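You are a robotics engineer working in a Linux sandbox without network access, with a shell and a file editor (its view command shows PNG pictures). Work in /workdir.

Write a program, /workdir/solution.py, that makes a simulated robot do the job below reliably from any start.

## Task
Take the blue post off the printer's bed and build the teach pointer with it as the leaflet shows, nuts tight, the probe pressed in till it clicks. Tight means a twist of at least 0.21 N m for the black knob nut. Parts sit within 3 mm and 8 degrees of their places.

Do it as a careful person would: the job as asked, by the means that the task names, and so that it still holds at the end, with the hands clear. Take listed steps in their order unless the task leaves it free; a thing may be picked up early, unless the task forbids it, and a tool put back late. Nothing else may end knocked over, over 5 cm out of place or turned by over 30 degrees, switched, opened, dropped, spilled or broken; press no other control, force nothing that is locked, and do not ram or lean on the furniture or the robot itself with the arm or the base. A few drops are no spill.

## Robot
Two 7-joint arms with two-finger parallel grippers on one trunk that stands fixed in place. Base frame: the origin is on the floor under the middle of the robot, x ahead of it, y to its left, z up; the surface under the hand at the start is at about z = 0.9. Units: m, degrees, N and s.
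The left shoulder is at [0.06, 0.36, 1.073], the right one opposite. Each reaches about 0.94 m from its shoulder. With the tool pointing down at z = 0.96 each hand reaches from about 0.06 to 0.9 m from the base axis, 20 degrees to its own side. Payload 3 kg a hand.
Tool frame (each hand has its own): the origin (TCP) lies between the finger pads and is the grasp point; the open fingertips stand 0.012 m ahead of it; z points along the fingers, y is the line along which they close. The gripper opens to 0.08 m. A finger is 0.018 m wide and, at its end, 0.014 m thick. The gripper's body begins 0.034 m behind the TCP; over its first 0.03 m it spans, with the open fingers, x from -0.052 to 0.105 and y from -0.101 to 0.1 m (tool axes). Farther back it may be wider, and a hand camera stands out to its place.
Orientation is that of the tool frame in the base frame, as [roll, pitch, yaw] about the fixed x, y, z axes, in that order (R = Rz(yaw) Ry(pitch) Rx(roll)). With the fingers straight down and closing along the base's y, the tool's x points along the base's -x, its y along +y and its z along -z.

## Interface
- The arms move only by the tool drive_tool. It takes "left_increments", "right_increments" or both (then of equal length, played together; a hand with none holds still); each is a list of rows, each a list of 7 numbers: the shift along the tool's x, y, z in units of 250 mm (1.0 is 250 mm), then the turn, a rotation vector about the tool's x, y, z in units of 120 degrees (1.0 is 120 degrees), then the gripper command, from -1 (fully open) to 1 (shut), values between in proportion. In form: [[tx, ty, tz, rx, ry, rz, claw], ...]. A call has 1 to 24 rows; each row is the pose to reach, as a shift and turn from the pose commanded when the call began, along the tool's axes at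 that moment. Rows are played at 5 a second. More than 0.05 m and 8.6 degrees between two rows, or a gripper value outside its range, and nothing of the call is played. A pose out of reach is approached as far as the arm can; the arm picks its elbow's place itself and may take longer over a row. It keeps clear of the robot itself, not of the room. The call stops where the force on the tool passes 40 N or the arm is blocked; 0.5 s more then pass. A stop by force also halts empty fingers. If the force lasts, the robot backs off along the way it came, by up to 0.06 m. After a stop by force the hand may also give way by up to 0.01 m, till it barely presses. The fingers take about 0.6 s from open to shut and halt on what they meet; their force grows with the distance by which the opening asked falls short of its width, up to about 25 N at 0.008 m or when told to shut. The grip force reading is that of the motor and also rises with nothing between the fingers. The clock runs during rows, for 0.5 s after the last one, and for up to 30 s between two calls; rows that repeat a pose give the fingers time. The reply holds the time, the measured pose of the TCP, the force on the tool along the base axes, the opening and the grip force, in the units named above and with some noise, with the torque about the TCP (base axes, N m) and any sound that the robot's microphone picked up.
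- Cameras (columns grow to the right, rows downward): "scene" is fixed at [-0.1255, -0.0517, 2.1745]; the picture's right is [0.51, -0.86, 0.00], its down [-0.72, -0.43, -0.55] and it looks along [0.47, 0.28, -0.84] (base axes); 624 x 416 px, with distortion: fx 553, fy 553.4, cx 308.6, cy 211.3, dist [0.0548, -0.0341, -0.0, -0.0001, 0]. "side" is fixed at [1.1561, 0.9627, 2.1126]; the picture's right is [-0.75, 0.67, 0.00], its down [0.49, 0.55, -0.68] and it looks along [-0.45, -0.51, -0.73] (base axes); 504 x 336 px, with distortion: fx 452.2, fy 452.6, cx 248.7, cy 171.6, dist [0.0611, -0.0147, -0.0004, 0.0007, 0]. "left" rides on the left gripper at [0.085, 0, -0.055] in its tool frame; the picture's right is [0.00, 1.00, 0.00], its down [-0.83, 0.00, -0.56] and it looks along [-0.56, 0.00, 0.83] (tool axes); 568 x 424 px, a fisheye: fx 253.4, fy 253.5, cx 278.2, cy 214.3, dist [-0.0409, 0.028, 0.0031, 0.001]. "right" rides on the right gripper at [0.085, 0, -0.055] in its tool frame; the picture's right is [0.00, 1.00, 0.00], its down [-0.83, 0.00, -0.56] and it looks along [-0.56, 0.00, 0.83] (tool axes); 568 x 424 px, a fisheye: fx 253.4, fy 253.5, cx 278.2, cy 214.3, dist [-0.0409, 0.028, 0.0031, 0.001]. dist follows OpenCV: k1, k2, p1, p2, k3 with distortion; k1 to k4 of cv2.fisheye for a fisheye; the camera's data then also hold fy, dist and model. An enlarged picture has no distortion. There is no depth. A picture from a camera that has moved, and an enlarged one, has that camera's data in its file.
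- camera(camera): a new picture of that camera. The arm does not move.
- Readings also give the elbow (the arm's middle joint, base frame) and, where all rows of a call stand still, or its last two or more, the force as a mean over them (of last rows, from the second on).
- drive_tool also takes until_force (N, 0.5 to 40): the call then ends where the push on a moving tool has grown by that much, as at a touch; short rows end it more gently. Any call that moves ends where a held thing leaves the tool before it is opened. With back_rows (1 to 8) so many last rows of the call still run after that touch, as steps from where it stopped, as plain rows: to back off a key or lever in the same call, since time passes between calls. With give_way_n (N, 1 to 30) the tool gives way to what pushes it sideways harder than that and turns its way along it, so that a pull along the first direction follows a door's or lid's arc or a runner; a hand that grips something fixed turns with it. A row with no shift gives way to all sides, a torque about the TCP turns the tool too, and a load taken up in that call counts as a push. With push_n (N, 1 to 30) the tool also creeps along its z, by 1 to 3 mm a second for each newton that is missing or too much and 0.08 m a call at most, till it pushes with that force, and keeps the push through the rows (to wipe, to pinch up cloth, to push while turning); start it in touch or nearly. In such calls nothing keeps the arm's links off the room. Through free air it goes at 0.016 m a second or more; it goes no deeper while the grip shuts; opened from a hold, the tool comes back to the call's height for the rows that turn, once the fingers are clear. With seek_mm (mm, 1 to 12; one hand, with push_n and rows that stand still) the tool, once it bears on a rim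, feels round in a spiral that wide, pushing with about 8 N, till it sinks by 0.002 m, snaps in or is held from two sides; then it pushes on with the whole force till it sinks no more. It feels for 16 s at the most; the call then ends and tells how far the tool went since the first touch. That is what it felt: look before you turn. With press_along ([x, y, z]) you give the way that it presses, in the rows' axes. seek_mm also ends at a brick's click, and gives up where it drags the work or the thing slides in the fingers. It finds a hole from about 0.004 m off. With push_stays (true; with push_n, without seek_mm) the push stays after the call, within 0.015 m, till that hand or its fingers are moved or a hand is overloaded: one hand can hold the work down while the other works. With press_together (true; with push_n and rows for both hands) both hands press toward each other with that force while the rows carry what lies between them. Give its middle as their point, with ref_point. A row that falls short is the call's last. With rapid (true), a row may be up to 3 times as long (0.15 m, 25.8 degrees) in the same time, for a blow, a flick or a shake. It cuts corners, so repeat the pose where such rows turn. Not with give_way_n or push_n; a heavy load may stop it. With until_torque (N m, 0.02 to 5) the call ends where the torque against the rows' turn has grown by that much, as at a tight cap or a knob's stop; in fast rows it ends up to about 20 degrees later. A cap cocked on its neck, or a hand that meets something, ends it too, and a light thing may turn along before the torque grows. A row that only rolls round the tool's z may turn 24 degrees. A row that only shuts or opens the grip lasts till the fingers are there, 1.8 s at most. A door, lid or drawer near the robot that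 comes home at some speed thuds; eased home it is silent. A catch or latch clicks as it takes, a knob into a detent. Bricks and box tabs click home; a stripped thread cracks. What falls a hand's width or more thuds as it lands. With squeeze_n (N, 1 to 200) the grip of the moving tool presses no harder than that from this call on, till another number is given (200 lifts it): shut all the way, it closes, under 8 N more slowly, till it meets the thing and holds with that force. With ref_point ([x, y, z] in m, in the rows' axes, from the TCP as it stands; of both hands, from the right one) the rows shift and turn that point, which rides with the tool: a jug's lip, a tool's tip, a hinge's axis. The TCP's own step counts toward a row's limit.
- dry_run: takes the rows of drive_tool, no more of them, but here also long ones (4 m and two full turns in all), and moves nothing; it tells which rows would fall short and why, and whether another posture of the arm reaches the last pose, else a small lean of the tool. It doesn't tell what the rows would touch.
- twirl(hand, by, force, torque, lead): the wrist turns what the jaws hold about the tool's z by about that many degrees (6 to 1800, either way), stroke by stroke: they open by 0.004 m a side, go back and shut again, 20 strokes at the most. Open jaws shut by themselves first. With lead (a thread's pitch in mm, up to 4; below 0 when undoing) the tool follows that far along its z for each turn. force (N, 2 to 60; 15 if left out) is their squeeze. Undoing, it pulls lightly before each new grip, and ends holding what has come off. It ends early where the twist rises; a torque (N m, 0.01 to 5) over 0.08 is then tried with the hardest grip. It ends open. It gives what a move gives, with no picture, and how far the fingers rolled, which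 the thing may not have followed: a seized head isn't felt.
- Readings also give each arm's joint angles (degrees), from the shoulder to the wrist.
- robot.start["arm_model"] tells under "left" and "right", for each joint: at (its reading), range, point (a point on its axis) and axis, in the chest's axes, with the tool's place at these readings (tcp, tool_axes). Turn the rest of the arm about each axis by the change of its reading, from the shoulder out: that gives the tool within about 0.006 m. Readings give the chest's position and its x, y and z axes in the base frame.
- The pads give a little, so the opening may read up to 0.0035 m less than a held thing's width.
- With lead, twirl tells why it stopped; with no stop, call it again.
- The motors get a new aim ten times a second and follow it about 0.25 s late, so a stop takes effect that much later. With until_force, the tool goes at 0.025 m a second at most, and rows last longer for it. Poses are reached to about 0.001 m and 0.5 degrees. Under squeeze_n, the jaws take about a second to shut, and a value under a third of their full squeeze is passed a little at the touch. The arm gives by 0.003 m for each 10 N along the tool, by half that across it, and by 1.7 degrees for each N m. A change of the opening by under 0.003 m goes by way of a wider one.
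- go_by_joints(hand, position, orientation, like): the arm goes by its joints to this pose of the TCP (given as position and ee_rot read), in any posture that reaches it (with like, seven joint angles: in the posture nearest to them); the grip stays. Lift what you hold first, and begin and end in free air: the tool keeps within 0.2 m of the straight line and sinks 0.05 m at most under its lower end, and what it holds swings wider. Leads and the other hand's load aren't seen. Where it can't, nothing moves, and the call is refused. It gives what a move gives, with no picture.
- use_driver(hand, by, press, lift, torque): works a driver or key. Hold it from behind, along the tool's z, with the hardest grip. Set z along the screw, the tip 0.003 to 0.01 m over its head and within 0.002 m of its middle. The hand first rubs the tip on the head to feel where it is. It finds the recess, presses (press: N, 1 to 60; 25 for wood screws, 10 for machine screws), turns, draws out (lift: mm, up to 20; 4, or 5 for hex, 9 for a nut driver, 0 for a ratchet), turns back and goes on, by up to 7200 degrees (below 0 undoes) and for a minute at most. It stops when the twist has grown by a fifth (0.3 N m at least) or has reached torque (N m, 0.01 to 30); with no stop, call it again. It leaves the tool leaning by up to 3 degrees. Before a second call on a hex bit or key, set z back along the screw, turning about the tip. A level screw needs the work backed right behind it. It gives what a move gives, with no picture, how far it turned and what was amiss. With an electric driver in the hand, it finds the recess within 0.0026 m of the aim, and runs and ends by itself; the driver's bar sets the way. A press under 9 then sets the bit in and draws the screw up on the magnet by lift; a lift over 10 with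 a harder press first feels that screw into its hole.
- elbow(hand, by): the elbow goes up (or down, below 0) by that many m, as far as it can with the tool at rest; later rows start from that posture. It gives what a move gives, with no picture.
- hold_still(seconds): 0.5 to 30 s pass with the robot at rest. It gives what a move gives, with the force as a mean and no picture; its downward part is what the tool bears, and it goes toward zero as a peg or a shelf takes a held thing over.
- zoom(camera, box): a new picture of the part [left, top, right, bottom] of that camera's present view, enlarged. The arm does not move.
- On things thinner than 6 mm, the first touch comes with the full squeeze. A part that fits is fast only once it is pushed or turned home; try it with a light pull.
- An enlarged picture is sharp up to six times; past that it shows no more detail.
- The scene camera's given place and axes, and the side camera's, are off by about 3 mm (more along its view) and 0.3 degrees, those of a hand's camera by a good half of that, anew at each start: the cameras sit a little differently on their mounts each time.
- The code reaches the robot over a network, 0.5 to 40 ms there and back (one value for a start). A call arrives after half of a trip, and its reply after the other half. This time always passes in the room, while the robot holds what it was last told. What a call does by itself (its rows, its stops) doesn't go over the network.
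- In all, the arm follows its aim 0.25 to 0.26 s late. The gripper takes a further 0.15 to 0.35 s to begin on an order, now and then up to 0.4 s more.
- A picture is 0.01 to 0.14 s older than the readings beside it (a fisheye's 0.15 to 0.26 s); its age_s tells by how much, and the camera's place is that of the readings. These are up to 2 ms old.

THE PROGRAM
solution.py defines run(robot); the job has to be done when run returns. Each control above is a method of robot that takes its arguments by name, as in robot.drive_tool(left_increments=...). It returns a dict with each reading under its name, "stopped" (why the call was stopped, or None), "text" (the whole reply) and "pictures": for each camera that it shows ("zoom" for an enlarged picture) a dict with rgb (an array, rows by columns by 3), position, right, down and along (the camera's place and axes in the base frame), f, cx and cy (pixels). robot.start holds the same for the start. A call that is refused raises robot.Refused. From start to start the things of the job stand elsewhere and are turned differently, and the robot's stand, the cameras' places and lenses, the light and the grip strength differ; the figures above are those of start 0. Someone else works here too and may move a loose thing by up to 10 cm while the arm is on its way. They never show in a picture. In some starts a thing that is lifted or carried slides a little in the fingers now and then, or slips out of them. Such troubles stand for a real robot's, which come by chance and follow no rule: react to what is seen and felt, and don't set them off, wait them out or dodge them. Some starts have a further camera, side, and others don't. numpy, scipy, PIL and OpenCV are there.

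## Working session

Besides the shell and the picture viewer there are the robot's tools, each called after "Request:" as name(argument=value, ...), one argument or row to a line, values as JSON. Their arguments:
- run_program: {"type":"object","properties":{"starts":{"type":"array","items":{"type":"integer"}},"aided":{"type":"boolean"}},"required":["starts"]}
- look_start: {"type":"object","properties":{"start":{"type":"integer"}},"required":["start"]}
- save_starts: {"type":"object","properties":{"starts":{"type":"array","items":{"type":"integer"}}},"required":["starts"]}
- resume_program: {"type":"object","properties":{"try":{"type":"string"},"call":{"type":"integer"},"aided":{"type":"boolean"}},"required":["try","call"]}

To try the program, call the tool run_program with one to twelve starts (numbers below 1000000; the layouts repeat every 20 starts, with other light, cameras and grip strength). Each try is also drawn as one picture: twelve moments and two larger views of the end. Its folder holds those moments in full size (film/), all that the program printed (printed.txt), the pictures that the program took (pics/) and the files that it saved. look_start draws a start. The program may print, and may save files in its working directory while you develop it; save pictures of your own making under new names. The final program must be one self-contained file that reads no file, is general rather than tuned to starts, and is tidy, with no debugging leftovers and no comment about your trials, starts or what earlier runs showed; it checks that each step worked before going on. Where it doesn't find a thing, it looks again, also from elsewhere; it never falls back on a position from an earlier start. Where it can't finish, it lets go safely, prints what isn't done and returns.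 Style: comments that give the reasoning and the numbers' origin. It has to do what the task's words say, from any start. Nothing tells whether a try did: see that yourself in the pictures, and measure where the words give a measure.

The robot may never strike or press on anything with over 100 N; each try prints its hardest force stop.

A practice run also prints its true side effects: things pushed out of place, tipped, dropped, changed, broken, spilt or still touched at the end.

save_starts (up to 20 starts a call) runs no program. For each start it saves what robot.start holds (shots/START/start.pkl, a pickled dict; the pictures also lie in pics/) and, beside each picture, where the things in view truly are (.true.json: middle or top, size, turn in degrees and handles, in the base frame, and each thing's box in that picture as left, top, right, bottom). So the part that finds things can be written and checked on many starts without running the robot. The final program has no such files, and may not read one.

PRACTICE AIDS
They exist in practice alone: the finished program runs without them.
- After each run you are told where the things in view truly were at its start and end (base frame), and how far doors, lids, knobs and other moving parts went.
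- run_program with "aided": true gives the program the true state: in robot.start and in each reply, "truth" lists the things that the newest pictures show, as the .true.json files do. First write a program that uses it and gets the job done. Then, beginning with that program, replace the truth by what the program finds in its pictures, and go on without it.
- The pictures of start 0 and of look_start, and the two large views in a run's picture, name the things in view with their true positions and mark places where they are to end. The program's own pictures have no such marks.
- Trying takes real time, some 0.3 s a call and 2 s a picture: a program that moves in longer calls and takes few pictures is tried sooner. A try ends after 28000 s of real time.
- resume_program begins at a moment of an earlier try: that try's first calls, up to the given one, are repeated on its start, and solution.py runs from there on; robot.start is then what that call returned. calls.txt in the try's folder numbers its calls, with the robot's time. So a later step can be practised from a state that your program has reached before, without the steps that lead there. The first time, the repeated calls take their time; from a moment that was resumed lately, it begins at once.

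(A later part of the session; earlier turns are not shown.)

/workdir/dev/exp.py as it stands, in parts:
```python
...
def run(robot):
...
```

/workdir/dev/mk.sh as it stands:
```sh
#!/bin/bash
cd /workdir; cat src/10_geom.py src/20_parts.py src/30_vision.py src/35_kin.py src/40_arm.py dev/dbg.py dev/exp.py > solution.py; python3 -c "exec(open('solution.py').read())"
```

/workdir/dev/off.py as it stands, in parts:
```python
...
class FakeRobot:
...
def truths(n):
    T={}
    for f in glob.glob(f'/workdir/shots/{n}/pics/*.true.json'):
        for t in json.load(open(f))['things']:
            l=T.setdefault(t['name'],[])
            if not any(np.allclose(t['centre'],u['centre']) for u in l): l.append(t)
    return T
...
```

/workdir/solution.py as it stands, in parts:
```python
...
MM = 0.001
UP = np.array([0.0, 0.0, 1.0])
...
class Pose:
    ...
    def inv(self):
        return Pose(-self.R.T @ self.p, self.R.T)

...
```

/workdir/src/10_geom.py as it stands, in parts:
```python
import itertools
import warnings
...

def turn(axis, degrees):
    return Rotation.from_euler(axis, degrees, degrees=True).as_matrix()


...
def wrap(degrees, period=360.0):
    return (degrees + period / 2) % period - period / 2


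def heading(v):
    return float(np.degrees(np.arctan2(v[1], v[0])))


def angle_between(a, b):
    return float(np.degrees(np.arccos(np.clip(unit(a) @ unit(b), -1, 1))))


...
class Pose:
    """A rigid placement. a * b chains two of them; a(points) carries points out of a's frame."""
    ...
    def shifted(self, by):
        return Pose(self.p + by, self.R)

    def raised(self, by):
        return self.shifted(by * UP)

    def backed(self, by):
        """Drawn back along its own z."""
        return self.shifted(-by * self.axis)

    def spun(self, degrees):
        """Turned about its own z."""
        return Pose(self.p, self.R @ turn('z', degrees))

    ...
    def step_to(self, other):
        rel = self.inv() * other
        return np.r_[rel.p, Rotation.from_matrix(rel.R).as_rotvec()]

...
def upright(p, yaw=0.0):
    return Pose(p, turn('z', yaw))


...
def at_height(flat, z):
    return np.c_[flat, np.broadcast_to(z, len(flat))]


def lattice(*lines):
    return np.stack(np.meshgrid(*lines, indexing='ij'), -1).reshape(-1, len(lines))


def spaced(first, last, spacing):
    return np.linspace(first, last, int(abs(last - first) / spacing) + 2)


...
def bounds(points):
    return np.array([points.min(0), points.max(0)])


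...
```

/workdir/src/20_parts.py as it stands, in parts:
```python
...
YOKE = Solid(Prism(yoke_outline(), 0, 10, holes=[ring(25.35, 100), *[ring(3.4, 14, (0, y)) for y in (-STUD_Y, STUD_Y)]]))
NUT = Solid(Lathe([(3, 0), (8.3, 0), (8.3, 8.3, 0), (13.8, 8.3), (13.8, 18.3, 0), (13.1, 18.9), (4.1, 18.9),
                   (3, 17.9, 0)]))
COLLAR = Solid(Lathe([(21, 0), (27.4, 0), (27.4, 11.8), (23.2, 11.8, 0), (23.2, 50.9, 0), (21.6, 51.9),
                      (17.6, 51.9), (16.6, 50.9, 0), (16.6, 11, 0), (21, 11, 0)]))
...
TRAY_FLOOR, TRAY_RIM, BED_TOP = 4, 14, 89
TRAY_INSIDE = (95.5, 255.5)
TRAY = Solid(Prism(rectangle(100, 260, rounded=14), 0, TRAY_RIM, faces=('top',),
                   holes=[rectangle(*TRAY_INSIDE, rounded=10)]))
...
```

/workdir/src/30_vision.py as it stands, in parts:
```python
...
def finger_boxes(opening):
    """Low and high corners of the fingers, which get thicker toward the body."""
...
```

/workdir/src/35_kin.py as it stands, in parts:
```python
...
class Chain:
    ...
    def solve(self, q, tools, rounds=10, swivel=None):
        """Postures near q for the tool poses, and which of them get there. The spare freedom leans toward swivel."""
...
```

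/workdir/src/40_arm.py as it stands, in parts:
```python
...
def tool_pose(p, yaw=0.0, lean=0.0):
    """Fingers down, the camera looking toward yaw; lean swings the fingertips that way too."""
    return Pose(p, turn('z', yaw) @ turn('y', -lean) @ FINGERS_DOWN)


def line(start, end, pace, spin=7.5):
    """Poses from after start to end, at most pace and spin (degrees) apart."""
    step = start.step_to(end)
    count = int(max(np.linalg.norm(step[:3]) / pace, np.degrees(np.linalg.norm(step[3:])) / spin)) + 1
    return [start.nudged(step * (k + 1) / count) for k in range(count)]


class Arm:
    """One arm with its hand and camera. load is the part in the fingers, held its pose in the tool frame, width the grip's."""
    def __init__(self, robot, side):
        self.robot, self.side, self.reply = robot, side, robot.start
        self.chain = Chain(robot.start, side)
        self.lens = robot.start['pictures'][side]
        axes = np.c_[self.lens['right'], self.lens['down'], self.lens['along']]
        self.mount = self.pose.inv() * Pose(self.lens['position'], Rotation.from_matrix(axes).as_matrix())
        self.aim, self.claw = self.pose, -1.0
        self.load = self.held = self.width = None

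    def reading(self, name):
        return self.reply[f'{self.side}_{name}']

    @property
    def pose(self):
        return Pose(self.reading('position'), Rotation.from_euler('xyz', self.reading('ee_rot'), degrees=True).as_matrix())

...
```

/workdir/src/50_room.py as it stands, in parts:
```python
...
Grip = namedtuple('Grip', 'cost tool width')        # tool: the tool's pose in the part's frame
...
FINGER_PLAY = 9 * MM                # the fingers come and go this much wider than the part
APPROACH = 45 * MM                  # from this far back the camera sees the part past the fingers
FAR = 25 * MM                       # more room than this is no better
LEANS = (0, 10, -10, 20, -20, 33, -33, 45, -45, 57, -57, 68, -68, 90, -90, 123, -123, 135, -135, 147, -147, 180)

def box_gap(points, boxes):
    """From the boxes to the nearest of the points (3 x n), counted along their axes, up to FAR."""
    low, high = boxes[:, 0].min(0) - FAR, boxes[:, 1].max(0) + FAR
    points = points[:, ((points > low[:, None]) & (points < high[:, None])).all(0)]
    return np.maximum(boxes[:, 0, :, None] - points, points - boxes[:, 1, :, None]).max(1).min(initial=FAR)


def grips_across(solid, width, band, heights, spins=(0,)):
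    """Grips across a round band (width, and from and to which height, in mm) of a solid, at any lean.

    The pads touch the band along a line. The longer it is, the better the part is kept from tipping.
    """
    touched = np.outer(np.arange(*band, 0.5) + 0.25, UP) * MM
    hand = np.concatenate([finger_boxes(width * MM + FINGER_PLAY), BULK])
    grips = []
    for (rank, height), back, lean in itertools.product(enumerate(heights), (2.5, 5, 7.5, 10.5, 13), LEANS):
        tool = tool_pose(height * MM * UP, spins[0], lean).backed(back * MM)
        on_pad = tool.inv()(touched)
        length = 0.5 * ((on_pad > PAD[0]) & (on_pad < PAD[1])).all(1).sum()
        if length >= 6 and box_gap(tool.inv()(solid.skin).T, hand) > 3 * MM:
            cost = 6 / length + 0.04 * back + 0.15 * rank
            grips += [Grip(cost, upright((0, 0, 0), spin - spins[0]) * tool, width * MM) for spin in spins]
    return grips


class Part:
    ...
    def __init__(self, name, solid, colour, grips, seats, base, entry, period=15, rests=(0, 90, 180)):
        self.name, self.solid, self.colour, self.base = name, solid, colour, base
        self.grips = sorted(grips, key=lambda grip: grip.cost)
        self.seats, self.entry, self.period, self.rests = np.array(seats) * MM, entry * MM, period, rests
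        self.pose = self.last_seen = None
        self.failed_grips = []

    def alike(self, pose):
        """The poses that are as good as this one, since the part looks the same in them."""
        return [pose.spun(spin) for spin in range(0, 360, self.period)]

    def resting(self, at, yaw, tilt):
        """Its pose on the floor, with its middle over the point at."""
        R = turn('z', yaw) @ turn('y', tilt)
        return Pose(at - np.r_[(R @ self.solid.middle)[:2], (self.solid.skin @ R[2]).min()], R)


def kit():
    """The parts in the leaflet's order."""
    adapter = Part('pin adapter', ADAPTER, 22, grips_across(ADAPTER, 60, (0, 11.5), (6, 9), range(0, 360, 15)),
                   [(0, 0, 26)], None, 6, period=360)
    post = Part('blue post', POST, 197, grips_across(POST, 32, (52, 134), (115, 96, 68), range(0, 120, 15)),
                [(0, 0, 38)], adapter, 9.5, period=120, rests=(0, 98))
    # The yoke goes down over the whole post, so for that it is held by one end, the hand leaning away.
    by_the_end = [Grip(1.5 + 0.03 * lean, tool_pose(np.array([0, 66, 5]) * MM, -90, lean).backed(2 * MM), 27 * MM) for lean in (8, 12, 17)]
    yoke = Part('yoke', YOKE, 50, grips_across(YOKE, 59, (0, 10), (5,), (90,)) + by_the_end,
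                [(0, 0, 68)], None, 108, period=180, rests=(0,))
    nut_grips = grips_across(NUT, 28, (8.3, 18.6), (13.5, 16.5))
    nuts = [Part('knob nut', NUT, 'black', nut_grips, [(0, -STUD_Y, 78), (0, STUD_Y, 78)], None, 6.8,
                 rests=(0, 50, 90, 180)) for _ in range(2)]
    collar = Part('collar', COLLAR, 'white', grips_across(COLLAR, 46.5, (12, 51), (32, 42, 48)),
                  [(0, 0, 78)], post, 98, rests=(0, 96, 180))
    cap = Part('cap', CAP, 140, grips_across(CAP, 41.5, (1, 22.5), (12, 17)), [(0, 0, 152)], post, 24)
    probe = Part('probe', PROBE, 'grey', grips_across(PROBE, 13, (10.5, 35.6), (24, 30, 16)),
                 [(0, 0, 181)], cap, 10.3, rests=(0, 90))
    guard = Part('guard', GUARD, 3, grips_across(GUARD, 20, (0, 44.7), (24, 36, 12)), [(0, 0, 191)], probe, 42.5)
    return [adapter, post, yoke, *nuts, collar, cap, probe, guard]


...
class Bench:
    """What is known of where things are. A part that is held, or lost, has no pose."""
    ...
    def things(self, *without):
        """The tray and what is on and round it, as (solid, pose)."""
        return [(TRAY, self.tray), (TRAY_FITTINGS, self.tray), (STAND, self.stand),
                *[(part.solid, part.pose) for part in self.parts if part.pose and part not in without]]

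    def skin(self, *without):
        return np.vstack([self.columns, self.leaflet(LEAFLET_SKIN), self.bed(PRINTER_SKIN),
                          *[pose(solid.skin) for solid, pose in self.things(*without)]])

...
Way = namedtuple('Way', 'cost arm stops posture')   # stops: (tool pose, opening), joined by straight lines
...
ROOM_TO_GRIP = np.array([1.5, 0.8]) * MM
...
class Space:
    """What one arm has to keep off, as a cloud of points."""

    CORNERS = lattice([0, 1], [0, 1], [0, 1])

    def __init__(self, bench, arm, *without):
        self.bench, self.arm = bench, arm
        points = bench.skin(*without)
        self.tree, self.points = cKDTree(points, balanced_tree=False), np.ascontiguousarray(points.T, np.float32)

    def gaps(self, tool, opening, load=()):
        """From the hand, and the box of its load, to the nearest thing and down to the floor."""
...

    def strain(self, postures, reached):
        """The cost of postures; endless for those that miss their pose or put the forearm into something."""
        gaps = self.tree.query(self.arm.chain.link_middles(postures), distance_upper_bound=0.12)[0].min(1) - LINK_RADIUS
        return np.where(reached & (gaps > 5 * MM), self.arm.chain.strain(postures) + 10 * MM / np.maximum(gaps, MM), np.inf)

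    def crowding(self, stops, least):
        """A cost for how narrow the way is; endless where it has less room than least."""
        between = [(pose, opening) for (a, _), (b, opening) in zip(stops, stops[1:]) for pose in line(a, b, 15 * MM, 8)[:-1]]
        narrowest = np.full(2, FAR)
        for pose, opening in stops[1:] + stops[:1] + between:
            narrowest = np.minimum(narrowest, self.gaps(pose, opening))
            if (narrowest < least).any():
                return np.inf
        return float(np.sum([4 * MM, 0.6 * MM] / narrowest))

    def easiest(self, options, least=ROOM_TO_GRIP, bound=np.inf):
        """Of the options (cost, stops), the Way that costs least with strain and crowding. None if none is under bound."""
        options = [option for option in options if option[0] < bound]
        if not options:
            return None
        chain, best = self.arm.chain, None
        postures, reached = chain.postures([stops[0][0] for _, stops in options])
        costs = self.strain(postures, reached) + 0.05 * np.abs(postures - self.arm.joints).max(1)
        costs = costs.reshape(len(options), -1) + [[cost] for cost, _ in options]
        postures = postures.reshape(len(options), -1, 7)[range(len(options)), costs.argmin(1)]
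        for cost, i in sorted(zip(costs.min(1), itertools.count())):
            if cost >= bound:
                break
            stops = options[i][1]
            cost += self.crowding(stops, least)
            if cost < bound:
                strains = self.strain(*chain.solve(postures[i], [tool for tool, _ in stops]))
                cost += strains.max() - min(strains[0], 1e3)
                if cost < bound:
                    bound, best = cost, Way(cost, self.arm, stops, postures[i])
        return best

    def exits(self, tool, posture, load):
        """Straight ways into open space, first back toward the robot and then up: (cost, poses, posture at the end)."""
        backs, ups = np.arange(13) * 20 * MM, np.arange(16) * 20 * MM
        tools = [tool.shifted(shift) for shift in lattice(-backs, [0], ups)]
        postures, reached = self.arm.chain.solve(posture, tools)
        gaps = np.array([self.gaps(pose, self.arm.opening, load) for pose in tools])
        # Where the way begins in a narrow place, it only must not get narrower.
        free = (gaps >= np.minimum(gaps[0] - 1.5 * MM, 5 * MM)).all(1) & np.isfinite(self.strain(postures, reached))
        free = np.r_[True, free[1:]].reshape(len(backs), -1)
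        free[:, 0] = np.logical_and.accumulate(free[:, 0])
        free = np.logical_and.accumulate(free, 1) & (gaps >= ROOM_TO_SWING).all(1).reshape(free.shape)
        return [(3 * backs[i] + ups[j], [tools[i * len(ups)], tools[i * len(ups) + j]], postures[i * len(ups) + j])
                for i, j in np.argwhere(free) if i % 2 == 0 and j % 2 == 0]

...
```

```bash
cd /workdir; python3 - <<'E'
s=open('src/50_room.py').read()
s=s.replace("def grips_across(solid, width, band, heights, spins=(0,)):","def grips_across(solid, width, band, heights, yaw=0):")
s=s.replace("tool_pose(height * MM * UP, spins[0], lean)","tool_pose(height * MM * UP, yaw, lean)")
s=s.replace("""            cost = 6 / length + 0.04 * back + 0.15 * rank
            grips += [Grip(cost, upright((0, 0, 0), spin - spins[0]) * tool, width * MM) for spin in spins]
""","""            grips.append(Grip(6 / length + 0.04 * back + 0.15 * rank, tool, width * MM))
""")
s=s.replace("(6, 9), range(0, 360, 15)),\n                   [(0, 0, 26)]","(6, 9)), [(0, 0, 26)]")
s=s.replace("(115, 96, 68), range(0, 120, 15)),","(115, 96, 68)),")
s=s.replace("(5,), (90,))","(5,), 90)")
s=s.replace("""        self.failed_grips = []

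    def alike(self, pose):
        \"\"\"The poses that are as good as this one, since the part looks the same in them.\"\"\"
        return [pose.spun(spin) for spin in range(0, 360, self.period)]
""","""        self.spins = [0] if solid is YOKE else range(0, period, 15)         # all others can be gripped all round

    def alike(self, pose, spins=(0,)):
        \"\"\"The pose spun by each of the spins, and all poses in which the part looks the same as in those.\"\"\"
        return [pose.spun(spin + again) for spin in spins for again in range(0, 360, self.period)]
""")
i=s.index("    def crowding("); j=s.index("    def exits(")
s=s[:i]+'''    def crowding(self, stops, least):
        """A cost for how narrow the way through the stops is; endless where it has less room than least."""
        between = [(pose, opening) for (a, _), (b, opening) in zip(stops, stops[1:]) for pose in line(a, b, 15 * MM, 8)[:-1]]
        narrowest = np.full(2, FAR)
        for pose, opening in stops + between:
            gaps = self.gaps(pose, opening)
            if (gaps < least).any():
                return np.inf
            narrowest = np.minimum(narrowest, gaps)
        return float((1 / narrowest - 1 / FAR) @ [4 * MM, 0.6 * MM])

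    def easiest(self, options, least=ROOM_TO_GRIP, bound=np.inf):
        """Of the options (cost, stops), the Way that costs least with strain and crowding. None if none is under bound."""
        arm, best = self.arm, None
        options = [(cost + arm.bad_luck(stops[0][0]), stops) for cost, stops in options if cost < bound]
        # The cheap tests come first: the room at the second stop, which is the narrowest, then the posture at the first.
        options = [(cost, self.crowding(stops[:2][-1:], least), stops) for cost, stops in options]
        options = [option for option in options if option[0] + option[1] < bound]
        if not options:
            return None
        postures, reached = arm.chain.postures([stops[0][0] for _, _, stops in options])
        strains = (self.strain(postures, reached) + 0.05 * np.abs(postures - arm.joints).max(1)).reshape(len(options), -1)
        postures = postures.reshape(len(options), -1, 7)[range(len(options)), strains.argmin(1)]
        ranked = sorted(zip(options, strains.min(1), postures), key=lambda item: item[0][0] + item[0][1] + item[1])
        for (cost, crowding, stops), strain, posture in ranked:
            if cost + crowding + strain >= bound:
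                break
            cost += self.crowding(stops, least)
            if cost + strain < bound:
                cost += max(strain, self.strain(*arm.chain.solve(posture, [tool for tool, _ in stops])).max())
                if cost < bound:
                    bound, best = cost, Way(cost, arm, stops, posture)
        return best

'''+s[j:]
open('src/50_room.py','w').write(s)
s=open('src/40_arm.py').read()
s=s.replace("""        self.load = self.held = self.width = None
""","""        self.load = self.held = self.width = None
        self.mishaps = []           # the poses that it was working from when something went wrong

    def bad_luck(self, tool):
        \"\"\"A cost that makes the next try differ from those that failed.\"\"\"
        steps = [tool.step_to(mishap) for mishap in self.mishaps]
        return sum(np.linalg.norm(step[:3]) < 30 * MM and np.linalg.norm(step[3:]) < np.radians(25) for step in steps)
""")
open('src/40_arm.py','w').write(s)
E
cat > src/60_plan.py <<'E'


# ---------------------------------------------------------------- choosing grips and places

Goal = namedtuple('Goal', 'is_seat places')         # places: (cost, the part's pose, how far above it to begin)

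HOVER = 9 * MM                      # a held part waits this far over what it is to go on to
MOST_LEAN = 72                      # degrees; with more, the wrist comes down on the table
STROKES = (100, 70, 45)             # degrees that a nut is turned by at a time, as the post leaves room


def lean_cost(tool):
    """Fingers pointing down and closing level are best."""
    lean, roll = 180 - tool.tilt, abs(90 - angle_between(tool.R[:, 1], UP))
    return (lean / 50) ** 2 + (roll / 20) ** 2 if lean < MOST_LEAN and roll < 40 else np.inf


def turned_about(centre, degrees, pose):
    """The pose turned about the vertical through centre."""
    return upright(centre, degrees) * pose.shifted(-centre)


def leaving(tool, width):
    """The stops at which the fingers let go and draw back."""
    return [(tool, width + FINGER_PLAY), (tool.backed(APPROACH), width + FINGER_PLAY)]


class Planner:
    def __init__(self, bench, arms):
        self.bench, self.arms = bench, arms

    def seats(self, part):
        """Where the part belongs. The two nuts are alike, so each may take the stud that the other has left free."""
        others = [other.pose.p for other in self.bench.parts if other.solid is part.solid and other is not part and other.pose]
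        seats = [self.bench.stand * Pose(seat) for seat in part.seats]
        return [seat for seat in seats if all(np.linalg.norm(seat.p - other) > 15 * MM for other in others)]

    def seat_goal(self, part):
        # The post's top would meet the hand's body before the collar is down, so that may slide the last bit alone.
        shorts = np.array([0, 13, 19, 25] if part.solid is COLLAR else [0]) * MM
        return Goal(True, [(30 * short, seat.raised(short), part.entry + HOVER - short)
                           for seat in self.seats(part) for short in shorts])

    def ground_plan(self, part):
        """All that takes up room on the tray, seen from above."""
        return cKDTree(np.vstack([pose(solid.skin)[:, :2] for solid, pose in self.bench.things(part) if solid is not TRAY]))

    def rest_goal(self, part, tilt):
        """The freest spots on the tray, for the part to rest at that tilt; away from the parts that are needed sooner."""
        bench = self.bench
        radius = np.hypot(*part.resting(np.zeros(3), 0, tilt)(part.solid.skin).T[:2]).max()
        inside = np.array(TRAY_INSIDE) * MM
        flat = lattice(*[spaced(-half, half, 10 * MM) for half in inside])
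        spots = bench.tray(at_height(flat, TRAY_FLOOR * MM))
        to_things = self.ground_plan(part).query(spots[:, :2])[0] - radius
        to_rim = (inside - np.abs(flat)).min(1) - radius
        sooner = [other.pose.p for other in bench.parts[:bench.parts.index(part)] if other.pose] + [bench.stand.p]
        costs = (np.where((to_things > 8 * MM) & (to_rim > 4 * MM), 0, np.inf)
                 + 2 * np.maximum(1 - to_things / 0.05, 0) ** 2 + np.maximum(1 - to_rim / 0.025, 0) ** 2
                 + 3 * np.maximum(1 - cKDTree(sooner).query(spots)[0] / 0.17, 0))
        places = []
        while np.isfinite(costs.min()) and len(places) < (48 if tilt % 180 else 7):
            cost, spot = costs.min(), spots[costs.argmin()]
            places += [(cost, part.resting(spot, yaw, tilt), 25 * MM) for yaw in range(0, 360 if tilt % 180 else 1, 30)]
            costs[np.linalg.norm(spots - spot, axis=1) < 35 * MM] = np.inf
        return Goal(False, places)

    def perch_goal(self, yoke):
        """Places where the yoke leans on the tray's rim, with an end sticking out for the fingers to get round."""
        over, length = 48 * MM, yoke.solid.box[1, 1]
        slope = np.degrees(np.arcsin((TRAY_RIM - TRAY_FLOOR) * MM / (over + length)))
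        on_rim = Pose(R=turn('x', slope)) * Pose((0, -over, 0))
        ground, places = self.ground_plan(yoke), []
        spaces = [Space(self.bench, arm, yoke) for arm in self.arms]
        for yaw, (along, out) in zip((0, 90, 180, 270), [TRAY_INSIDE, TRAY_INSIDE[::-1]] * 2):
            for x in spaced(40 - along, along - 40, 20):
                pose = self.bench.tray * upright((0, 0, 0), yaw) * Pose(np.array([x, out, TRAY_RIM]) * MM) * on_rim
                room = ground.query(pose(yoke.solid.skin)[:, :2])[0].min()
                if room > 6 * MM:
                    # The grip by the end, which this is all for, has to be possible there.
                    ways = [self.pick_way(space, yoke, [pose], yoke.grips[-1]) for space in spaces]
                    places += [(8 * MM / room + min(way.cost for way in ways if way), pose, 25 * MM)] if any(ways) else []
        return Goal(False, sorted(places, key=lambda place: place[0])[:10])

    def rest_goals(self, part, tilt):
        """Where to put a part that can't go to its seat as it is: each a step nearer that than the next."""
        if part.solid is YOKE:
            yield self.perch_goal(part)
        yield self.rest_goal(part, 0)
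        if tilt > 30 and len(part.rests) > 1:
            yield self.rest_goal(part, min(part.rests, key=lambda rest: abs(rest - 95)))
        if tilt > 130:
            yield self.rest_goal(part, 180)

    def lift(self, part):
        """How far the part has to go straight up to be free of what it stands in or on."""
        own = part.pose(part.solid.skin)
        middle = part.pose(part.solid.middle)[:2]
        radius = np.linalg.norm(own[:, :2] - middle, axis=1).max()
        rest = np.vstack([pose(solid.skin) for solid, pose in self.bench.things(part)])
        top = rest[np.linalg.norm(rest[:, :2] - middle, axis=1) < radius, 2].max(initial=0)
        return max(top - own[:, 2].min() + HOVER, 14 * MM)

    def pick_way(self, space, part, poses, grip, lift=14 * MM, bound=np.inf):
        tools = [pose * grip.tool for pose in poses]
        return space.easiest([(lean_cost(tool), leaving(tool, grip.width)[::-1] + [(tool, grip.width), (tool.raised(lift), grip.width)])
                              for tool in tools], bound=bound)

    def place_way(self, space, part, goal, held, width, spins=(0,), bound=np.inf):
        """The easiest way to put the part, held like that, at one of the goal's places."""
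        options, grip = [], held.inv()
        for cost, place, rise in goal.places:
            for tool in [pose * grip for pose in part.alike(place, spins)]:
                total, stops = cost + lean_cost(tool), [(tool.raised(rise), width), (tool, width)]
                if total >= bound:
                    continue
                if goal.is_seat and part.solid is NUT:
                    ends = [turned_about(place.p, -stroke, tool) for stroke in STROKES[:2]]
                    options += [(total + rank, stops + [(end, width)] + leaving(end, width)) for rank, end in enumerate(ends)]
                else:
                    options.append((total, stops + leaving(tool, width)))
        return space.easiest(options, bound=bound)

    def choose_pick(self, part, goal):
        """The way to grip the part from which it can be put at one of the goal's places, both with the least trouble."""
        best, bound, lift = None, np.inf, self.lift(part)
        spaces = [Space(self.bench, arm, part) for arm in self.arms]
        # On the seat the part's turn about its axis counts, so pick and place have to agree in it.
        groups = [[spin] for spin in part.spins] if goal.is_seat else [part.spins]
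        grips = part.grips[-3:] if goal.is_seat and part.solid is YOKE else part.grips
        lower_bounds = [grip.cost + min(lean_cost(pose * grip.tool) for pose in part.alike(part.pose, part.spins))
                        + min((cost + lean_cost(pose * grip.tool) for cost, place, _ in goal.places[:1]
                               for pose in part.alike(place)), default=np.inf) for grip in grips]
        for (least, grip), spins, space in itertools.product(sorted(zip(lower_bounds, grips), key=lambda item: item[0]), groups, spaces):
            if least >= bound:
                break
            pick = self.pick_way(space, part, part.alike(part.pose, spins), grip, lift, bound - grip.cost)
            place = pick and self.place_way(space, part, goal, grip.tool.inv(), grip.width, spins, bound - grip.cost - pick.cost)
            if place:
                best, bound = pick, grip.cost + pick.cost + place.cost - 0.15       # only a clear gain is worth more search
        return best

    def stroke_way(self, nut, seat):
        """The easiest way to turn a nut that is on its stud, all the way down."""
        best = None
        for space in [Space(self.bench, arm, nut) for arm in self.arms]:
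            for grip in nut.grips:
                tools = [pose * grip.tool for pose in nut.alike(seat)]
                options = [(3 * grip.cost + lean_cost(tool) + rank,
                            leaving(tool, grip.width)[::-1] + leaving(turned_about(seat.p, -stroke, tool), grip.width))
                           for tool in tools for rank, stroke in enumerate(STROKES)]
                best = space.easiest(options, bound=best.cost if best else np.inf) or best
        return best
E
cat > dev/plan_test.py <<'E'
exec(open('dev/off.py').read())
NAMES={'pin adapter':'pin adapter','blue post':'blue printed part','yoke':'clamp yoke','knob nut':'black knob nut','collar':'grip collar','cap':'nose cap','probe':'steel probe','guard':'tip guard'}
def world(n):
    r=FakeRobot(n); arms=[Arm(r,'left'),Arm(r,'right')]; B=Bench(arms); T=truths(n)
    st=np.array(T['clamp yoke'][0]['centre'][:2])-[.035,.16]
    B.stand=upright([*st,.904]); B.tray=upright([st[0]-.01,st[1],.9]); B.leaflet=upright([st[0]-.005,st[1]+.29,.9])
    key=np.array(T['print key'][0]['centre'][:2]) if 'print key' in T else st+[.254,-.243]
    B.bed=upright([key[0]+.096,key[1]+.243,.9])
    used={}
    for p in B.parts:
        l=T.get(NAMES[p.name],[]); k=used.get(p.name,0); used[p.name]=k+1
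        if k<len(l):
            t=l[k]; p.pose=p.resting(np.array([*t['centre'][:2],t['foot_top_z'][0]]),t['yaw']+90,t['tilt'])
    return r,arms,B,st
def desc(way,st):
    t=way.stops[1][0]; return f"{way.arm.side[0]} c{way.cost:.1f} ({(t.p[0]-st[0])*1000:.0f},{(t.p[1]-st[1])*1000:.0f},{(t.p[2]-.904)*1000:.0f}) yaw{wrap(heading(t.R[:,1])-90):.0f} lean{np.degrees(np.arctan2(t.R[2,0],-t.R[2,2]))*-1:.0f}"
def step(P,part,goals,st,verbose=True):
    t=time.time()
    for k,goal in enumerate(goals):
        pick=P.choose_pick(part,goal)
        if pick:
            held=pick.stops[1][0].inv()*part.pose
            place=P.place_way(Space(P.bench,pick.arm,part),part,goal,held,pick.stops[2][1],(0,) if goal.is_seat else part.spins)
            if not place: print('   NOPLACE',part.name,desc(pick,st)); return None
            if verbose: print(f'   {part.name:12s} g{k} {desc(pick,st)} -> {desc(place,st)} {time.time()-t:.1f}s')
            part.pose=place.stops[1][0]*held
            return goal
    print('   FAIL',part.name,f'{time.time()-t:.1f}s')
if __name__=='__main__':
  for n in map(int,sys.argv[1:]):
    r,arms,B,st=world(n); P=Planner(B,arms); print(n,st)
    step(P,B.parts[1],P.rest_goals(B.parts[1],0),st)
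    for part in B.parts:
        for i in range(4):
            if not part.pose: print('   no truth',part.name); break
            g=step(P,part,itertools.chain([P.seat_goal(part)],P.rest_goals(part,part.pose.tilt)),st)
            if not g or g.is_seat: break
        if part.pose:
          seat=min(P.seats(part),key=lambda s:np.linalg.norm(s.p-part.pose.p)); part.pose=seat
          if part.solid is NUT:
            t=time.time(); w=P.stroke_way(part,seat); print('     stroke',w and desc(w,st),w and round(np.degrees(np.linalg.norm(w.stops[1][0].step_to(w.stops[2][0])[3:]))),f'{time.time()-t:.1f}s')
E
export OMP_NUM_THREADS=1; time python3 dev/plan_test.py 0 4
```

```text
0 [0.35 0.13]
   blue post    g0 r c3.6 (357,37,205) yaw7 lean68 -> r c2.4 (-47,-212,120) yaw150 lean68 8.1s
   pin adapter  g0 r c0.9 (-50,190,16) yaw125 lean-0 -> r c0.5 (0,0,42) yaw105 lean-0 7.9s
   blue post    g0 l c0.1 (-58,-206,118) yaw0 lean-0 -> l c0.3 (0,0,155) yaw0 lean-0 1.5s
   yoke         g1 r c2.4 (35,161,22) yaw90 lean-10 -> r c3.6 (-55,-176,18) yaw-0 lean-15 2.2s
   yoke         g0 r c3.4 (-123,-176,18) yaw0 lean7 -> r c0.6 (0,-66,75) yaw90 lean12 0.3s
   knob nut     g0 l c1.0 (73,-280,19) yaw-86 lean-33 -> l c1.3 (4,-61,101) yaw-30 lean-33 18.0s
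     stroke r c4.5 (2,-60,99) yaw150 lean33 100 17.5s
   FAIL knob nut 7.8s
     stroke r c4.9 (-3,62,98) yaw135 lean-33 100 26.5s
   collar       g0 r c0.1 (51,-145,47) yaw78 lean-0 -> r c1.4 (0,0,150) yaw0 lean-0 27.4s
   cap          g0 r c1.3 (-35,112,17) yaw-117 lean20 -> r c0.9 (-1,-1,169) yaw45 lean20 20.4s
   probe        g0 l c0.4 (30,-205,32) yaw-90 lean-0 -> l c0.3 (0,0,213) yaw-45 lean-0 7.8s
   guard        g0 r c0.5 (-87,-91,26) yaw-2 lean-0 -> r c1.0 (0,0,217) yaw15 lean-0 22.8s
4 [0.55 0.03]
   blue post    g0 l c1.1 (296,37,202) yaw-7 lean45 -> l c2.2 (-69,-215,117) yaw-45 lean45 3.9s
   pin adapter  g0 r c0.5 (-50,190,16) yaw125 lean-0 -> r c0.6 (0,0,42) yaw105 lean-0 7.9s
   blue post    g0 l c0.1 (-67,-216,117) yaw-75 lean0 -> l c0.1 (0,0,155) yaw-0 lean0 0.2s
   yoke         g1 l c1.5 (35,160,25) yaw-90 lean-0 -> l c2.6 (-56,157,21) yaw-0 lean-5 1.8s
   yoke         g0 r c1.7 (-123,157,18) yaw0 lean7 -> r c0.6 (0,-66,75) yaw90 lean12 0.2s
   knob nut     g0 l c0.8 (-19,-173,23) yaw-172 lean-33 -> l c1.3 (4,-61,101) yaw-30 lean-33 26.7s
     stroke r c4.2 (2,-60,99) yaw150 lean33 100 20.0s
   FAIL knob nut 44.8s
     stroke l c4.3 (-2,61,99) yaw-45 lean33 100 15.0s
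   collar       g0 r c0.1 (64,-316,43) yaw-52 lean-0 -> r c1.4 (0,0,150) yaw30 lean-0 19.5s
   FAIL cap 25.0s
   probe        g0 l c0.3 (30,-205,32) yaw45 lean-0 -> l c0.3 (0,0,213) yaw-60 lean-0 6.4s
   guard        g0 r c0.5 (111,-116,22) yaw2 lean-0 -> r c1.0 (0,0,217) yaw30 lean-0 17.8s
real	6m1.401s
user	5m44.497s
sys	0m10.463s
```

```bash
cd /workdir; cat > /tmp/a.py <<'E'
__name__='x'
exec(open('dev/plan_test.py').read())
import cProfile,pstats
r,arms,B,st=world(0); P=Planner(B,arms)
for p in B.parts[:3]: p.pose=P.seats(p)[0]
def f():
    step(P,B.parts[3],[P.seat_goal(B.parts[3])],st)
cProfile.run('f()','/tmp/prof'); pstats.Stats('/tmp/prof').sort_stats('cumtime').print_stats(28)
E
OMP_NUM_THREADS=1 python3 /tmp/a.py | cut -c1-150; python3 -c "import scipy,numpy;print(scipy.__version__,numpy.__version__)"
```

```text
   knob nut     g0 l c1.0 (73,-280,19) yaw-86 lean-33 -> l c1.3 (4,-61,101) yaw-30 lean-33 28.2s
Tue Dec 22 17:52:48 2026    /tmp/prof

         7353844 function calls (7353836 primitive calls) in 28.181 seconds

   Ordered by: cumulative time
   List reduced from 215 to 28 due to restriction <28>

   ncalls  tottime  percall  cumtime  percall filename:lineno(function)
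        1    0.000    0.000   28.181   28.181 {built-in method builtins.exec}
        1    0.000    0.000   28.181   28.181 <string>:1(<module>)
        1    0.000    0.000   28.181   28.181 /tmp/a.py:6(f)
        1    0.001    0.001   28.180   28.180 <string>:17(step)
        1    0.025    0.025   27.852   27.852 /workdir/src/60_plan.py:124(choose_pick)
      215    0.061    0.000   26.673    0.124 /workdir/src/50_room.py:160(easiest)
    11606    0.123    0.000   21.881    0.002 /workdir/src/50_room.py:149(crowding)
    14549    1.314    0.000   20.933    0.001 /workdir/src/50_room.py:136(gaps)
       81    0.022    0.000   19.840    0.245 /workdir/src/60_plan.py:109(place_way)
    29098    8.664    0.000   17.803    0.001 /workdir/src/50_room.py:14(box_gap)
   312995    9.289    0.000    9.289    0.000 {method 'reduce' of 'numpy.ufunc' objects}
    62177    0.040    0.000    8.728    0.000 {method 'max' of 'numpy.ndarray' objects}
      134    0.008    0.000    7.672    0.057 /workdir/src/60_plan.py:104(pick_way)
      257    0.482    0.002    3.975    0.015 /workdir/src/35_kin.py:32(solve)
      144    0.041    0.000    3.159    0.022 /workdir/src/35_kin.py:48(postures)
     4123    0.765    0.000    2.554    0.001 /workdir/src/35_kin.py:20(forward)
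    15360    0.023    0.000    0.799    0.000 /workdir/src/60_plan.py:12(lean_cost)
    30720    0.133    0.000    0.759    0.000 /workdir/src/10_geom.py:41(angle_between)
     2944    0.054    0.000    0.722    0.000 /workdir/src/40_arm.py:13(line)
    29098    0.227    0.000    0.673    0.000 /workdir/src/50_room.py:105(on_tray)
    14549    0.198    0.000    0.581    0.000 /workdir/src/50_room.py:112(clutter)
    29442    0.015    0.000    0.504    0.000 {built-in method builtins.min}
      257    0.274    0.001    0.481    0.002 /workdir/src/50_room.py:144(strain)
    14549    0.061    0.000    0.479    0.000 /workdir/src/50_room.py:108(floor)


1.16.1 2.3.5
```

```bash
cd /workdir; python3 - <<'E'
s=open('src/50_room.py').read()
i=s.index("def box_gap("); j=s.index("def grips_across")
s=s[:i]+'''def box_gap(points, boxes):
    """From the boxes to the nearest of the points (3 x n), counted along their axes, up to FAR."""
    low, high = boxes.astype(points.dtype).transpose(1, 0, 2)[..., None]
    points = points.compress(((points > low.min(0) - FAR) & (points < high.max(0) + FAR)).all(0), axis=1)
    return float(np.maximum(low - points, points - high).max(1).min(initial=FAR))


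'''+s[j:]
i=s.index("    CORNERS = "); j=s.index("    def strain(")
s=s[:i]+'''    CORNERS = lattice([0, 1], [0, 1], [0, 1]), np.arange(3)

    def __init__(self, bench, arm, *without):
        self.bench, self.arm = bench, arm
        points = bench.skin(*without)
        self.tree = cKDTree(points, balanced_tree=False)
        self.points = np.ascontiguousarray(points[points[:, 2].argsort()].T, np.float32)

    def gaps(self, tool, opening, load=()):
        """From the hand, and the box of its load, to the nearest thing and down to the floor."""
        R, p, gaps = tool.R.astype(np.float32), tool.p.astype(np.float32)[:, None], []
        for boxes, floor, doubt in ((np.array([*finger_boxes(opening), *load]), self.bench.floor, 0),
                                    (BULK, self.bench.clutter, 3 * MM)):
            corners = tool(boxes[:, self.CORNERS[0], self.CORNERS[1]].reshape(-1, 3))
            first, last = self.points[2].searchsorted(np.float32(bounds(corners[:, 2]) + [-FAR, FAR]))
            gaps.append([box_gap(R.T @ (self.points[:, first:last] - p), boxes) - doubt, (corners[:, 2] - floor(corners)).min()])
        return np.min(gaps, 0)

'''+s[j:]
s=s.replace('''    grips = []
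    for (rank, height), back, lean in itertools.product(enumerate(heights), (2.5, 5, 7.5, 10.5, 13), LEANS):
        tool = tool_pose(height * MM * UP, yaw, lean).backed(back * MM)
''','''    offsets = [(0, back) for back in (2.5, 5, 7.5, 10.5, 13)] + [(aside, back) for aside in (5, -5) for back in (4, 8)]
    grips = []
    for (rank, height), (aside, back), lean in itertools.product(enumerate(heights), offsets, LEANS):
        tool = tool_pose(height * MM * UP, yaw, lean) * Pose(np.array([aside, 0, -back]) * MM)
''').replace("0.04 * back + 0.15 * rank","0.04 * back + 0.1 * abs(aside) + 0.15 * rank")
open('src/50_room.py','w').write(s)
s=open('src/60_plan.py').read()
s=s.replace('''    lean, roll = 180 - tool.tilt, abs(90 - angle_between(tool.R[:, 1], UP))
    return''','''    lean, roll = np.degrees(np.arccos(np.clip(tool.R[2, [2, 1]], -1, 1))) - [180, 90]
    return''').replace("if lean < MOST_LEAN and roll < 40","if abs(lean) < MOST_LEAN and abs(roll) < 40")
i=s.index("    def choose_pick(")
s=s[:i]+'''    def choose_pick(self, part, goal):
        """The way to grip the part from which it can be put at one of the goal's places, both with the least trouble."""
        spaces, lift = [Space(self.bench, arm, part) for arm in self.arms], self.lift(part)
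        # On the seat the part's turn about its axis counts, so pick and place have to agree in it.
        groups = [[spin] for spin in part.spins] if goal.is_seat else [part.spins]
        grips = part.grips[-3:] if goal.is_seat and part.solid is YOKE else part.grips
        ends = [part.alike(pose, part.spins) for pose in [part.pose] + [place for _, place, _ in goal.places[:1]]]

        def search(grip, bound):
            found = None
            for spins, space in itertools.product(groups, spaces):
                pick = self.pick_way(space, part, part.alike(part.pose, spins), grip, lift, bound)
                place = pick and self.place_way(space, part, goal, grip.tool.inv(), grip.width, spins, bound - pick.cost)
                if place:
                    found = pick._replace(cost=pick.cost + place.cost)
                    bound = found.cost - 0.1
            return found

        return best_over(grips, ends, search) if goal.places else None

    def stroke_way(self, nut, seat):
        """The easiest way to turn a nut that is on its stud, all the way down."""
        spaces, poses = [Space(self.bench, arm, nut) for arm in self.arms], nut.alike(seat)

        def search(grip, bound):
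            options = [(lean_cost(tool) + rank, leaving(tool, grip.width)[::-1] + leaving(turned_about(seat.p, -stroke, tool), grip.width))
                       for tool in [pose * grip.tool for pose in poses] for rank, stroke in enumerate(STROKES)]
            return min(filter(None, [space.easiest(options, bound=bound) for space in spaces]), key=lambda way: way.cost, default=None)

        # The twist that the fingers can give hangs on the grip, so that counts threefold.
        return best_over([grip._replace(cost=3 * grip.cost) for grip in nut.grips], [poses], search)
'''
s=s.replace('''class Planner:''','''def best_over(grips, ends, search, enough=8):
    """The cheapest Way that search(grip, bound) finds.

    Grips are tried from the least leaning on, as judged at ends (lists of the part's poses), and only a few
    more once one works.
    """
    leans = [sum(min(lean_cost(pose * grip.tool) for pose in poses) for poses in ends) for grip in grips]
    best, bound = None, np.inf
    for lean, grip in sorted(zip(leans, grips), key=lambda item: item[0] + item[1].cost):
        if lean + grip.cost >= bound or not enough:
            break
        way = search(grip, bound - grip.cost)
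        if way:
            best, bound = way, grip.cost + way.cost - 0.1
        enough -= best is not None
    return best


class Planner:''')
open('src/60_plan.py','w').write(s)
s=open('src/10_geom.py').read()
s=s.replace('''def turn(axis, degrees):
    return Rotation.from_euler(axis, degrees, degrees=True).as_matrix()
''','''@functools.lru_cache(4096)
def turn(axis, degrees):
    return Rotation.from_euler(axis, degrees, degrees=True).as_matrix()
''').replace("import itertools","import functools\nimport itertools")
open('src/10_geom.py','w').write(s)
E
OMP_NUM_THREADS=1 python3 /tmp/a.py | cut -c1-150 | head -24; export OMP_NUM_THREADS=1; time python3 dev/plan_test.py 0 4
```

```text
   knob nut     g0 r c4.0 (73,-279,17) yaw94 lean20 -> r c2.4 (2,-60,99) yaw135 lean20 5.9s
Tue Dec 22 17:53:25 2026    /tmp/prof

         4068070 function calls (4068062 primitive calls) in 5.882 seconds

   Ordered by: cumulative time
   List reduced from 218 to 28 due to restriction <28>

   ncalls  tottime  percall  cumtime  percall filename:lineno(function)
        1    0.000    0.000    5.894    5.894 {built-in method builtins.exec}
        1    0.000    0.000    5.894    5.894 <string>:1(<module>)
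        1    0.000    0.000    5.894    5.894 /tmp/a.py:6(f)
        1    0.000    0.000    5.894    5.894 <string>:17(step)
        1    0.000    0.000    5.723    5.723 /workdir/src/60_plan.py:142(choose_pick)
        1    0.001    0.001    5.698    5.698 /workdir/src/60_plan.py:28(best_over)
       25    0.013    0.001    5.422    0.217 /workdir/src/60_plan.py:150(search)
       99    0.024    0.000    5.374    0.054 /workdir/src/50_room.py:164(easiest)
       49    0.012    0.000    3.547    0.072 /workdir/src/60_plan.py:127(place_way)
     6402    0.041    0.000    2.765    0.000 /workdir/src/50_room.py:153(crowding)
     8087    0.475    0.000    2.297    0.000 /workdir/src/50_room.py:138(gaps)
      149    0.270    0.002    2.175    0.015 /workdir/src/35_kin.py:32(solve)
       50    0.003    0.000    2.016    0.040 /workdir/src/60_plan.py:122(pick_way)
       85    0.027    0.000    1.769    0.021 /workdir/src/35_kin.py:48(postures)
     2404    0.409    0.000    1.383    0.001 /workdir/src/35_kin.py:20(forward)
0 [0.35 0.13]
   blue post    g0 l c8.4 (365,37,156) yaw7 lean57 -> l c4.6 (-65,-141,71) yaw120 lean57 1.8s
   pin adapter  g0 r c2.1 (-50,190,14) yaw125 lean-0 -> r c1.0 (0,0,40) yaw105 lean-0 1.2s
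   blue post    g0 r c0.2 (-67,-138,118) yaw90 lean-0 -> r c0.1 (0,0,156) yaw-0 lean-0 0.8s
   yoke         g1 r c6.0 (35,161,22) yaw90 lean-10 -> r c3.6 (-55,-176,18) yaw-0 lean-15 1.1s
   yoke         g0 r c4.0 (-123,-176,18) yaw0 lean7 -> r c0.6 (0,-66,75) yaw90 lean12 0.3s
   knob nut     g0 r c4.0 (73,-279,17) yaw94 lean20 -> r c2.4 (2,-60,99) yaw135 lean20 4.9s
     stroke r c4.7 (0,-59,94) yaw105 lean20 45 1.2s
   knob nut     g2 r c4.8 (-138,129,12) yaw161 lean8 -> r c1.8 (-66,-193,18) yaw120 lean-33 5.5s
   knob nut     g2 l c1.3 (-60,-203,24) yaw-60 lean0 -> l c0.2 (-61,-204,24) yaw-30 lean0 7.1s
   knob nut     g0 l c8.9 (-68,-201,21) yaw150 lean-45 -> l c5.4 (2,66,99) yaw-105 lean45 1.7s
     stroke r c5.9 (-0,60,94) yaw-75 lean33 45 1.8s
   collar       g0 r c2.2 (51,-145,44) yaw78 lean-0 -> r c2.2 (0,0,147) yaw0 lean-0 3.0s
   cap          g0 r c3.6 (-36,111,17) yaw78 lean-10 -> r c0.7 (1,1,169) yaw45 lean-10 1.0s
   probe        g0 r c0.6 (30,-205,32) yaw-30 lean-0 -> r c0.3 (0,0,213) yaw-0 lean-0 2.9s
   guard        g0 r c1.2 (-87,-91,38) yaw13 lean-0 -> r c1.0 (0,0,229) yaw60 lean-0 1.6s
4 [0.55 0.03]
   blue post    g0 l c3.2 (296,37,202) yaw-7 lean45 -> l c2.2 (-69,-215,117) yaw-45 lean45 1.8s
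   pin adapter  g0 r c1.7 (-50,190,14) yaw125 lean-0 -> r c1.0 (0,0,40) yaw105 lean-0 1.8s
   blue post    g0 l c0.1 (-67,-216,117) yaw-75 lean0 -> l c0.1 (0,0,155) yaw-0 lean0 0.3s
   yoke         g1 l c5.2 (35,160,20) yaw-90 lean-0 -> l c2.7 (-57,157,16) yaw-0 lean-5 1.1s
   yoke         g0 r c2.4 (-123,157,18) yaw0 lean7 -> r c0.6 (0,-66,75) yaw90 lean12 0.3s
   knob nut     g0 l c2.9 (-17,-170,21) yaw-52 lean20 -> l c2.3 (-2,60,99) yaw-45 lean20 6.0s
     stroke l c4.6 (-0,59,94) yaw-60 lean20 45 1.1s
   FAIL knob nut 9.1s
     stroke r c4.7 (0,-59,94) yaw105 lean20 45 1.1s
   collar       g0 r c2.2 (64,-316,40) yaw-52 lean-0 -> r c2.1 (0,0,147) yaw30 lean-0 1.7s
   FAIL cap 12.4s
   probe        g0 r c0.4 (30,-205,32) yaw30 lean-0 -> r c0.2 (0,0,213) yaw30 lean-0 2.4s
   guard        g0 r c1.5 (111,-116,22) yaw2 lean-0 -> r c1.0 (0,0,217) yaw15 lean-0 1.3s
real	1m18.313s
user	1m16.850s
sys	0m0.073s
```

```bash
cd /workdir; sed -i 's/def best_over(grips, ends, search, enough=8):/def best_over(grips, ends, search, enough=40):/' src/60_plan.py; cat > /tmp/a.py <<'E'
__name__='x'
exec(open('dev/plan_test.py').read())
for n in range(20):
    r,arms,B,st=world(n); T=truths(n)
    print(n,st,(B.bed.p[:2]-st)*1000,'key' if 'print key' in T else '', [ (np.array(t['centre'][:2])-B.bed.p[:2])*1000 for t in T['blue printed part']], [p.name for p in B.parts if not p.pose])
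E
python3 /tmp/a.py; cat > /tmp/b.py <<'E'
exec(open('dev/off.py').read())
import glob
for f in sorted(glob.glob('runs/00[5-9]_start4/v*.pkl'))[:80]: print(f,end=' ')
E
python3 /tmp/b.py
```

```text
0 [0.35 0.13] [350.   6.] key [array([19., 32.])] []
1 [ 0.35 -0.02] [346.   6.] key [array([21., 22.])] []
2 [ 0.4  -0.07] [364. -11.] key [array([21., 30.])] []
3 [0.35 0.08] [350.   6.] key [array([-2., 35.])] []
4 [0.55 0.03] [341.   1.] key [array([-43.,  36.])] []
5 [ 0.5  -0.02] [332.   6.] key [array([-10.,   6.])] []
6 [0.45 0.03] [350.   6.] key [array([33., 28.])] []
7 [0.35 0.08] [350.   6.] key [array([-4.,  1.])] []
8 [0.55 0.03] [350.   6.] key [array([-34., -26.])] []
9 [ 0.35 -0.02] [350.   6.] key [array([-4.,  1.])] []
10 [0.4  0.03] [368. -20.] key [array([-48.,  38.])] []
11 [ 0.4  -0.02] [350.   6.] key [array([-49.,  45.])] []
12 [0.35 0.03] [350.   6.] key [array([-12.,  51.])] []
13 [ 0.5  -0.02] [340.   5.] key [array([-32., -38.])] []
14 [0.45 0.03] [350.   6.] key [array([ -1., -23.])] []
15 [0.35 0.13] [350.   6.] key [array([-38., -31.])] []
16 [0.35 0.08] [350.   6.] key [array([-4.,  1.])] []
17 [ 0.35 -0.02] [350.   6.] key [array([-41., -17.])] []
18 [0.55 0.03] [368. -18.] key [array([-50., -10.])] []
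19 [0.55 0.03] [350.   6.] key [array([-38., -43.])] []
runs/006_start4/v001_stand.pkl runs/006_start4/v002_stand.pkl runs/006_start4/v003_stand.pkl runs/006_start4/v004_stand.pkl runs/006_start4/v005_stand.pkl runs/006_start4/v006_stand.pkl runs/006_start4/v007_ad.pkl runs/006_start4/v008_held.pkl runs/006_start4/v009_over.pkl runs/006_start4/v010_done.pkl runs/007_start4/v001_front.pkl runs/007_start4/v002_front.pkl runs/007_start4/v003_front.pkl runs/007_start4/v004_front.pkl runs/007_start4/v005_post.pkl runs/007_start4/v006_held.pkl runs/008_start4/v001_post.pkl runs/008_start4/v002_post.pkl runs/008_start4/v003_held.pkl runs/008_start4/v004_on.pkl runs/009_start4/v001_held.pkl runs/009_start4/v002_tray.pkl runs/009_start4/v003_held.pkl runs/009_start4/v004_held.pkl runs/009_start4/v005_over.pkl runs/009_start4/v006_over.pkl runs/009_start4/v007_side.pkl 
```

```bash
cd /workdir; cat > /tmp/a.py <<'E'
__name__='x'
exec(open('dev/plan_test.py').read())
r,arms,B,st=world(4); P=Planner(B,arms)
for p in B.parts[:3]: p.pose=P.seats(p)[0]
B.parts[3].pose=P.seats(B.parts[3])[0]
for part in (B.parts[4],B.parts[6]):
  print(part.name,part.pose.p,part.pose.axis,P.lift(part))
  for a in arms:
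    S=Space(B,a,part); res=[]
    for g in part.grips:
        for pose in part.alike(part.pose):
            t=pose*g.tool
            if np.isfinite(lean_cost(t)):
                gp=S.gaps(t,g.width+FINGER_PLAY)
                if (gp>=ROOM_TO_GRIP).all(): res.append((gp[0],t,g))
    res.sort(key=lambda x:-x[0]); print(a.side,len(res))
    for gp,t,g in res[:6]:
        stops=leaving(t,g.width)[::-1]+[(t,g.width),(t.raised(.014),g.width)]
        q,ok=a.chain.postures([stops[0][0]])
        print('  ',round(gp*1000,1),desc(Way(0,a,stops,None),st),S.crowding(stops,ROOM_TO_GRIP),ok,S.strain(q,ok))
E
OMP_NUM_THREADS=1 python3 /tmp/a.py
```

```text
knob nut [0.65 0.03 0.9 ] [-0.14 -0.16  0.98] 0.026000000000000016
left 0
right 0
cap [0.67 0.23 0.9 ] [0. 0. 1.] 0.014
left 167
   11.4 l c0.0 (119,200,18) yaw169 lean-10 0.23875373115915077 [ True  True  True  True  True] [inf inf inf inf inf]
   11.4 l c0.0 (118,200,22) yaw169 lean-10 0.21567495752530005 [ True  True  True  True  True] [inf inf inf inf inf]
   11.0 l c0.0 (118,200,17) yaw169 lean-10 0.26187821984136583 [ True  True  True  True  True] [inf inf inf inf inf]
   9.9 l c0.0 (120,200,16) yaw169 lean-0 0.2944685487485432 [ True  True  True  True  True] [inf inf inf inf inf]
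   9.9 l c0.0 (120,200,17) yaw169 lean-0 0.2861352154152099 [ True  True  True  True  True] [inf inf inf inf inf]
   9.9 l c0.0 (120,200,21) yaw169 lean-0 0.2656223949023894 [ True  True  True  True  True] [inf inf inf inf inf]
right 167
   11.4 r c0.0 (119,200,18) yaw169 lean-10 0.23875373115915077 [False False False False False] [inf inf inf inf inf]
   11.4 r c0.0 (118,200,22) yaw169 lean-10 0.21567495752530005 [False False False False False] [inf inf inf inf inf]
   11.0 r c0.0 (118,200,17) yaw169 lean-10 0.26187821984136583 [False False False False False] [inf inf inf inf inf]
   9.9 r c0.0 (120,200,16) yaw169 lean-0 0.2944685487485432 [False False False False False] [inf inf inf inf inf]
   9.9 r c0.0 (120,200,17) yaw169 lean-0 0.2861352154152099 [False False False False False] [inf inf inf inf inf]
   9.9 r c0.0 (120,200,21) yaw169 lean-0 0.2656223949023894 [False False False False False] [inf inf inf inf inf]
```

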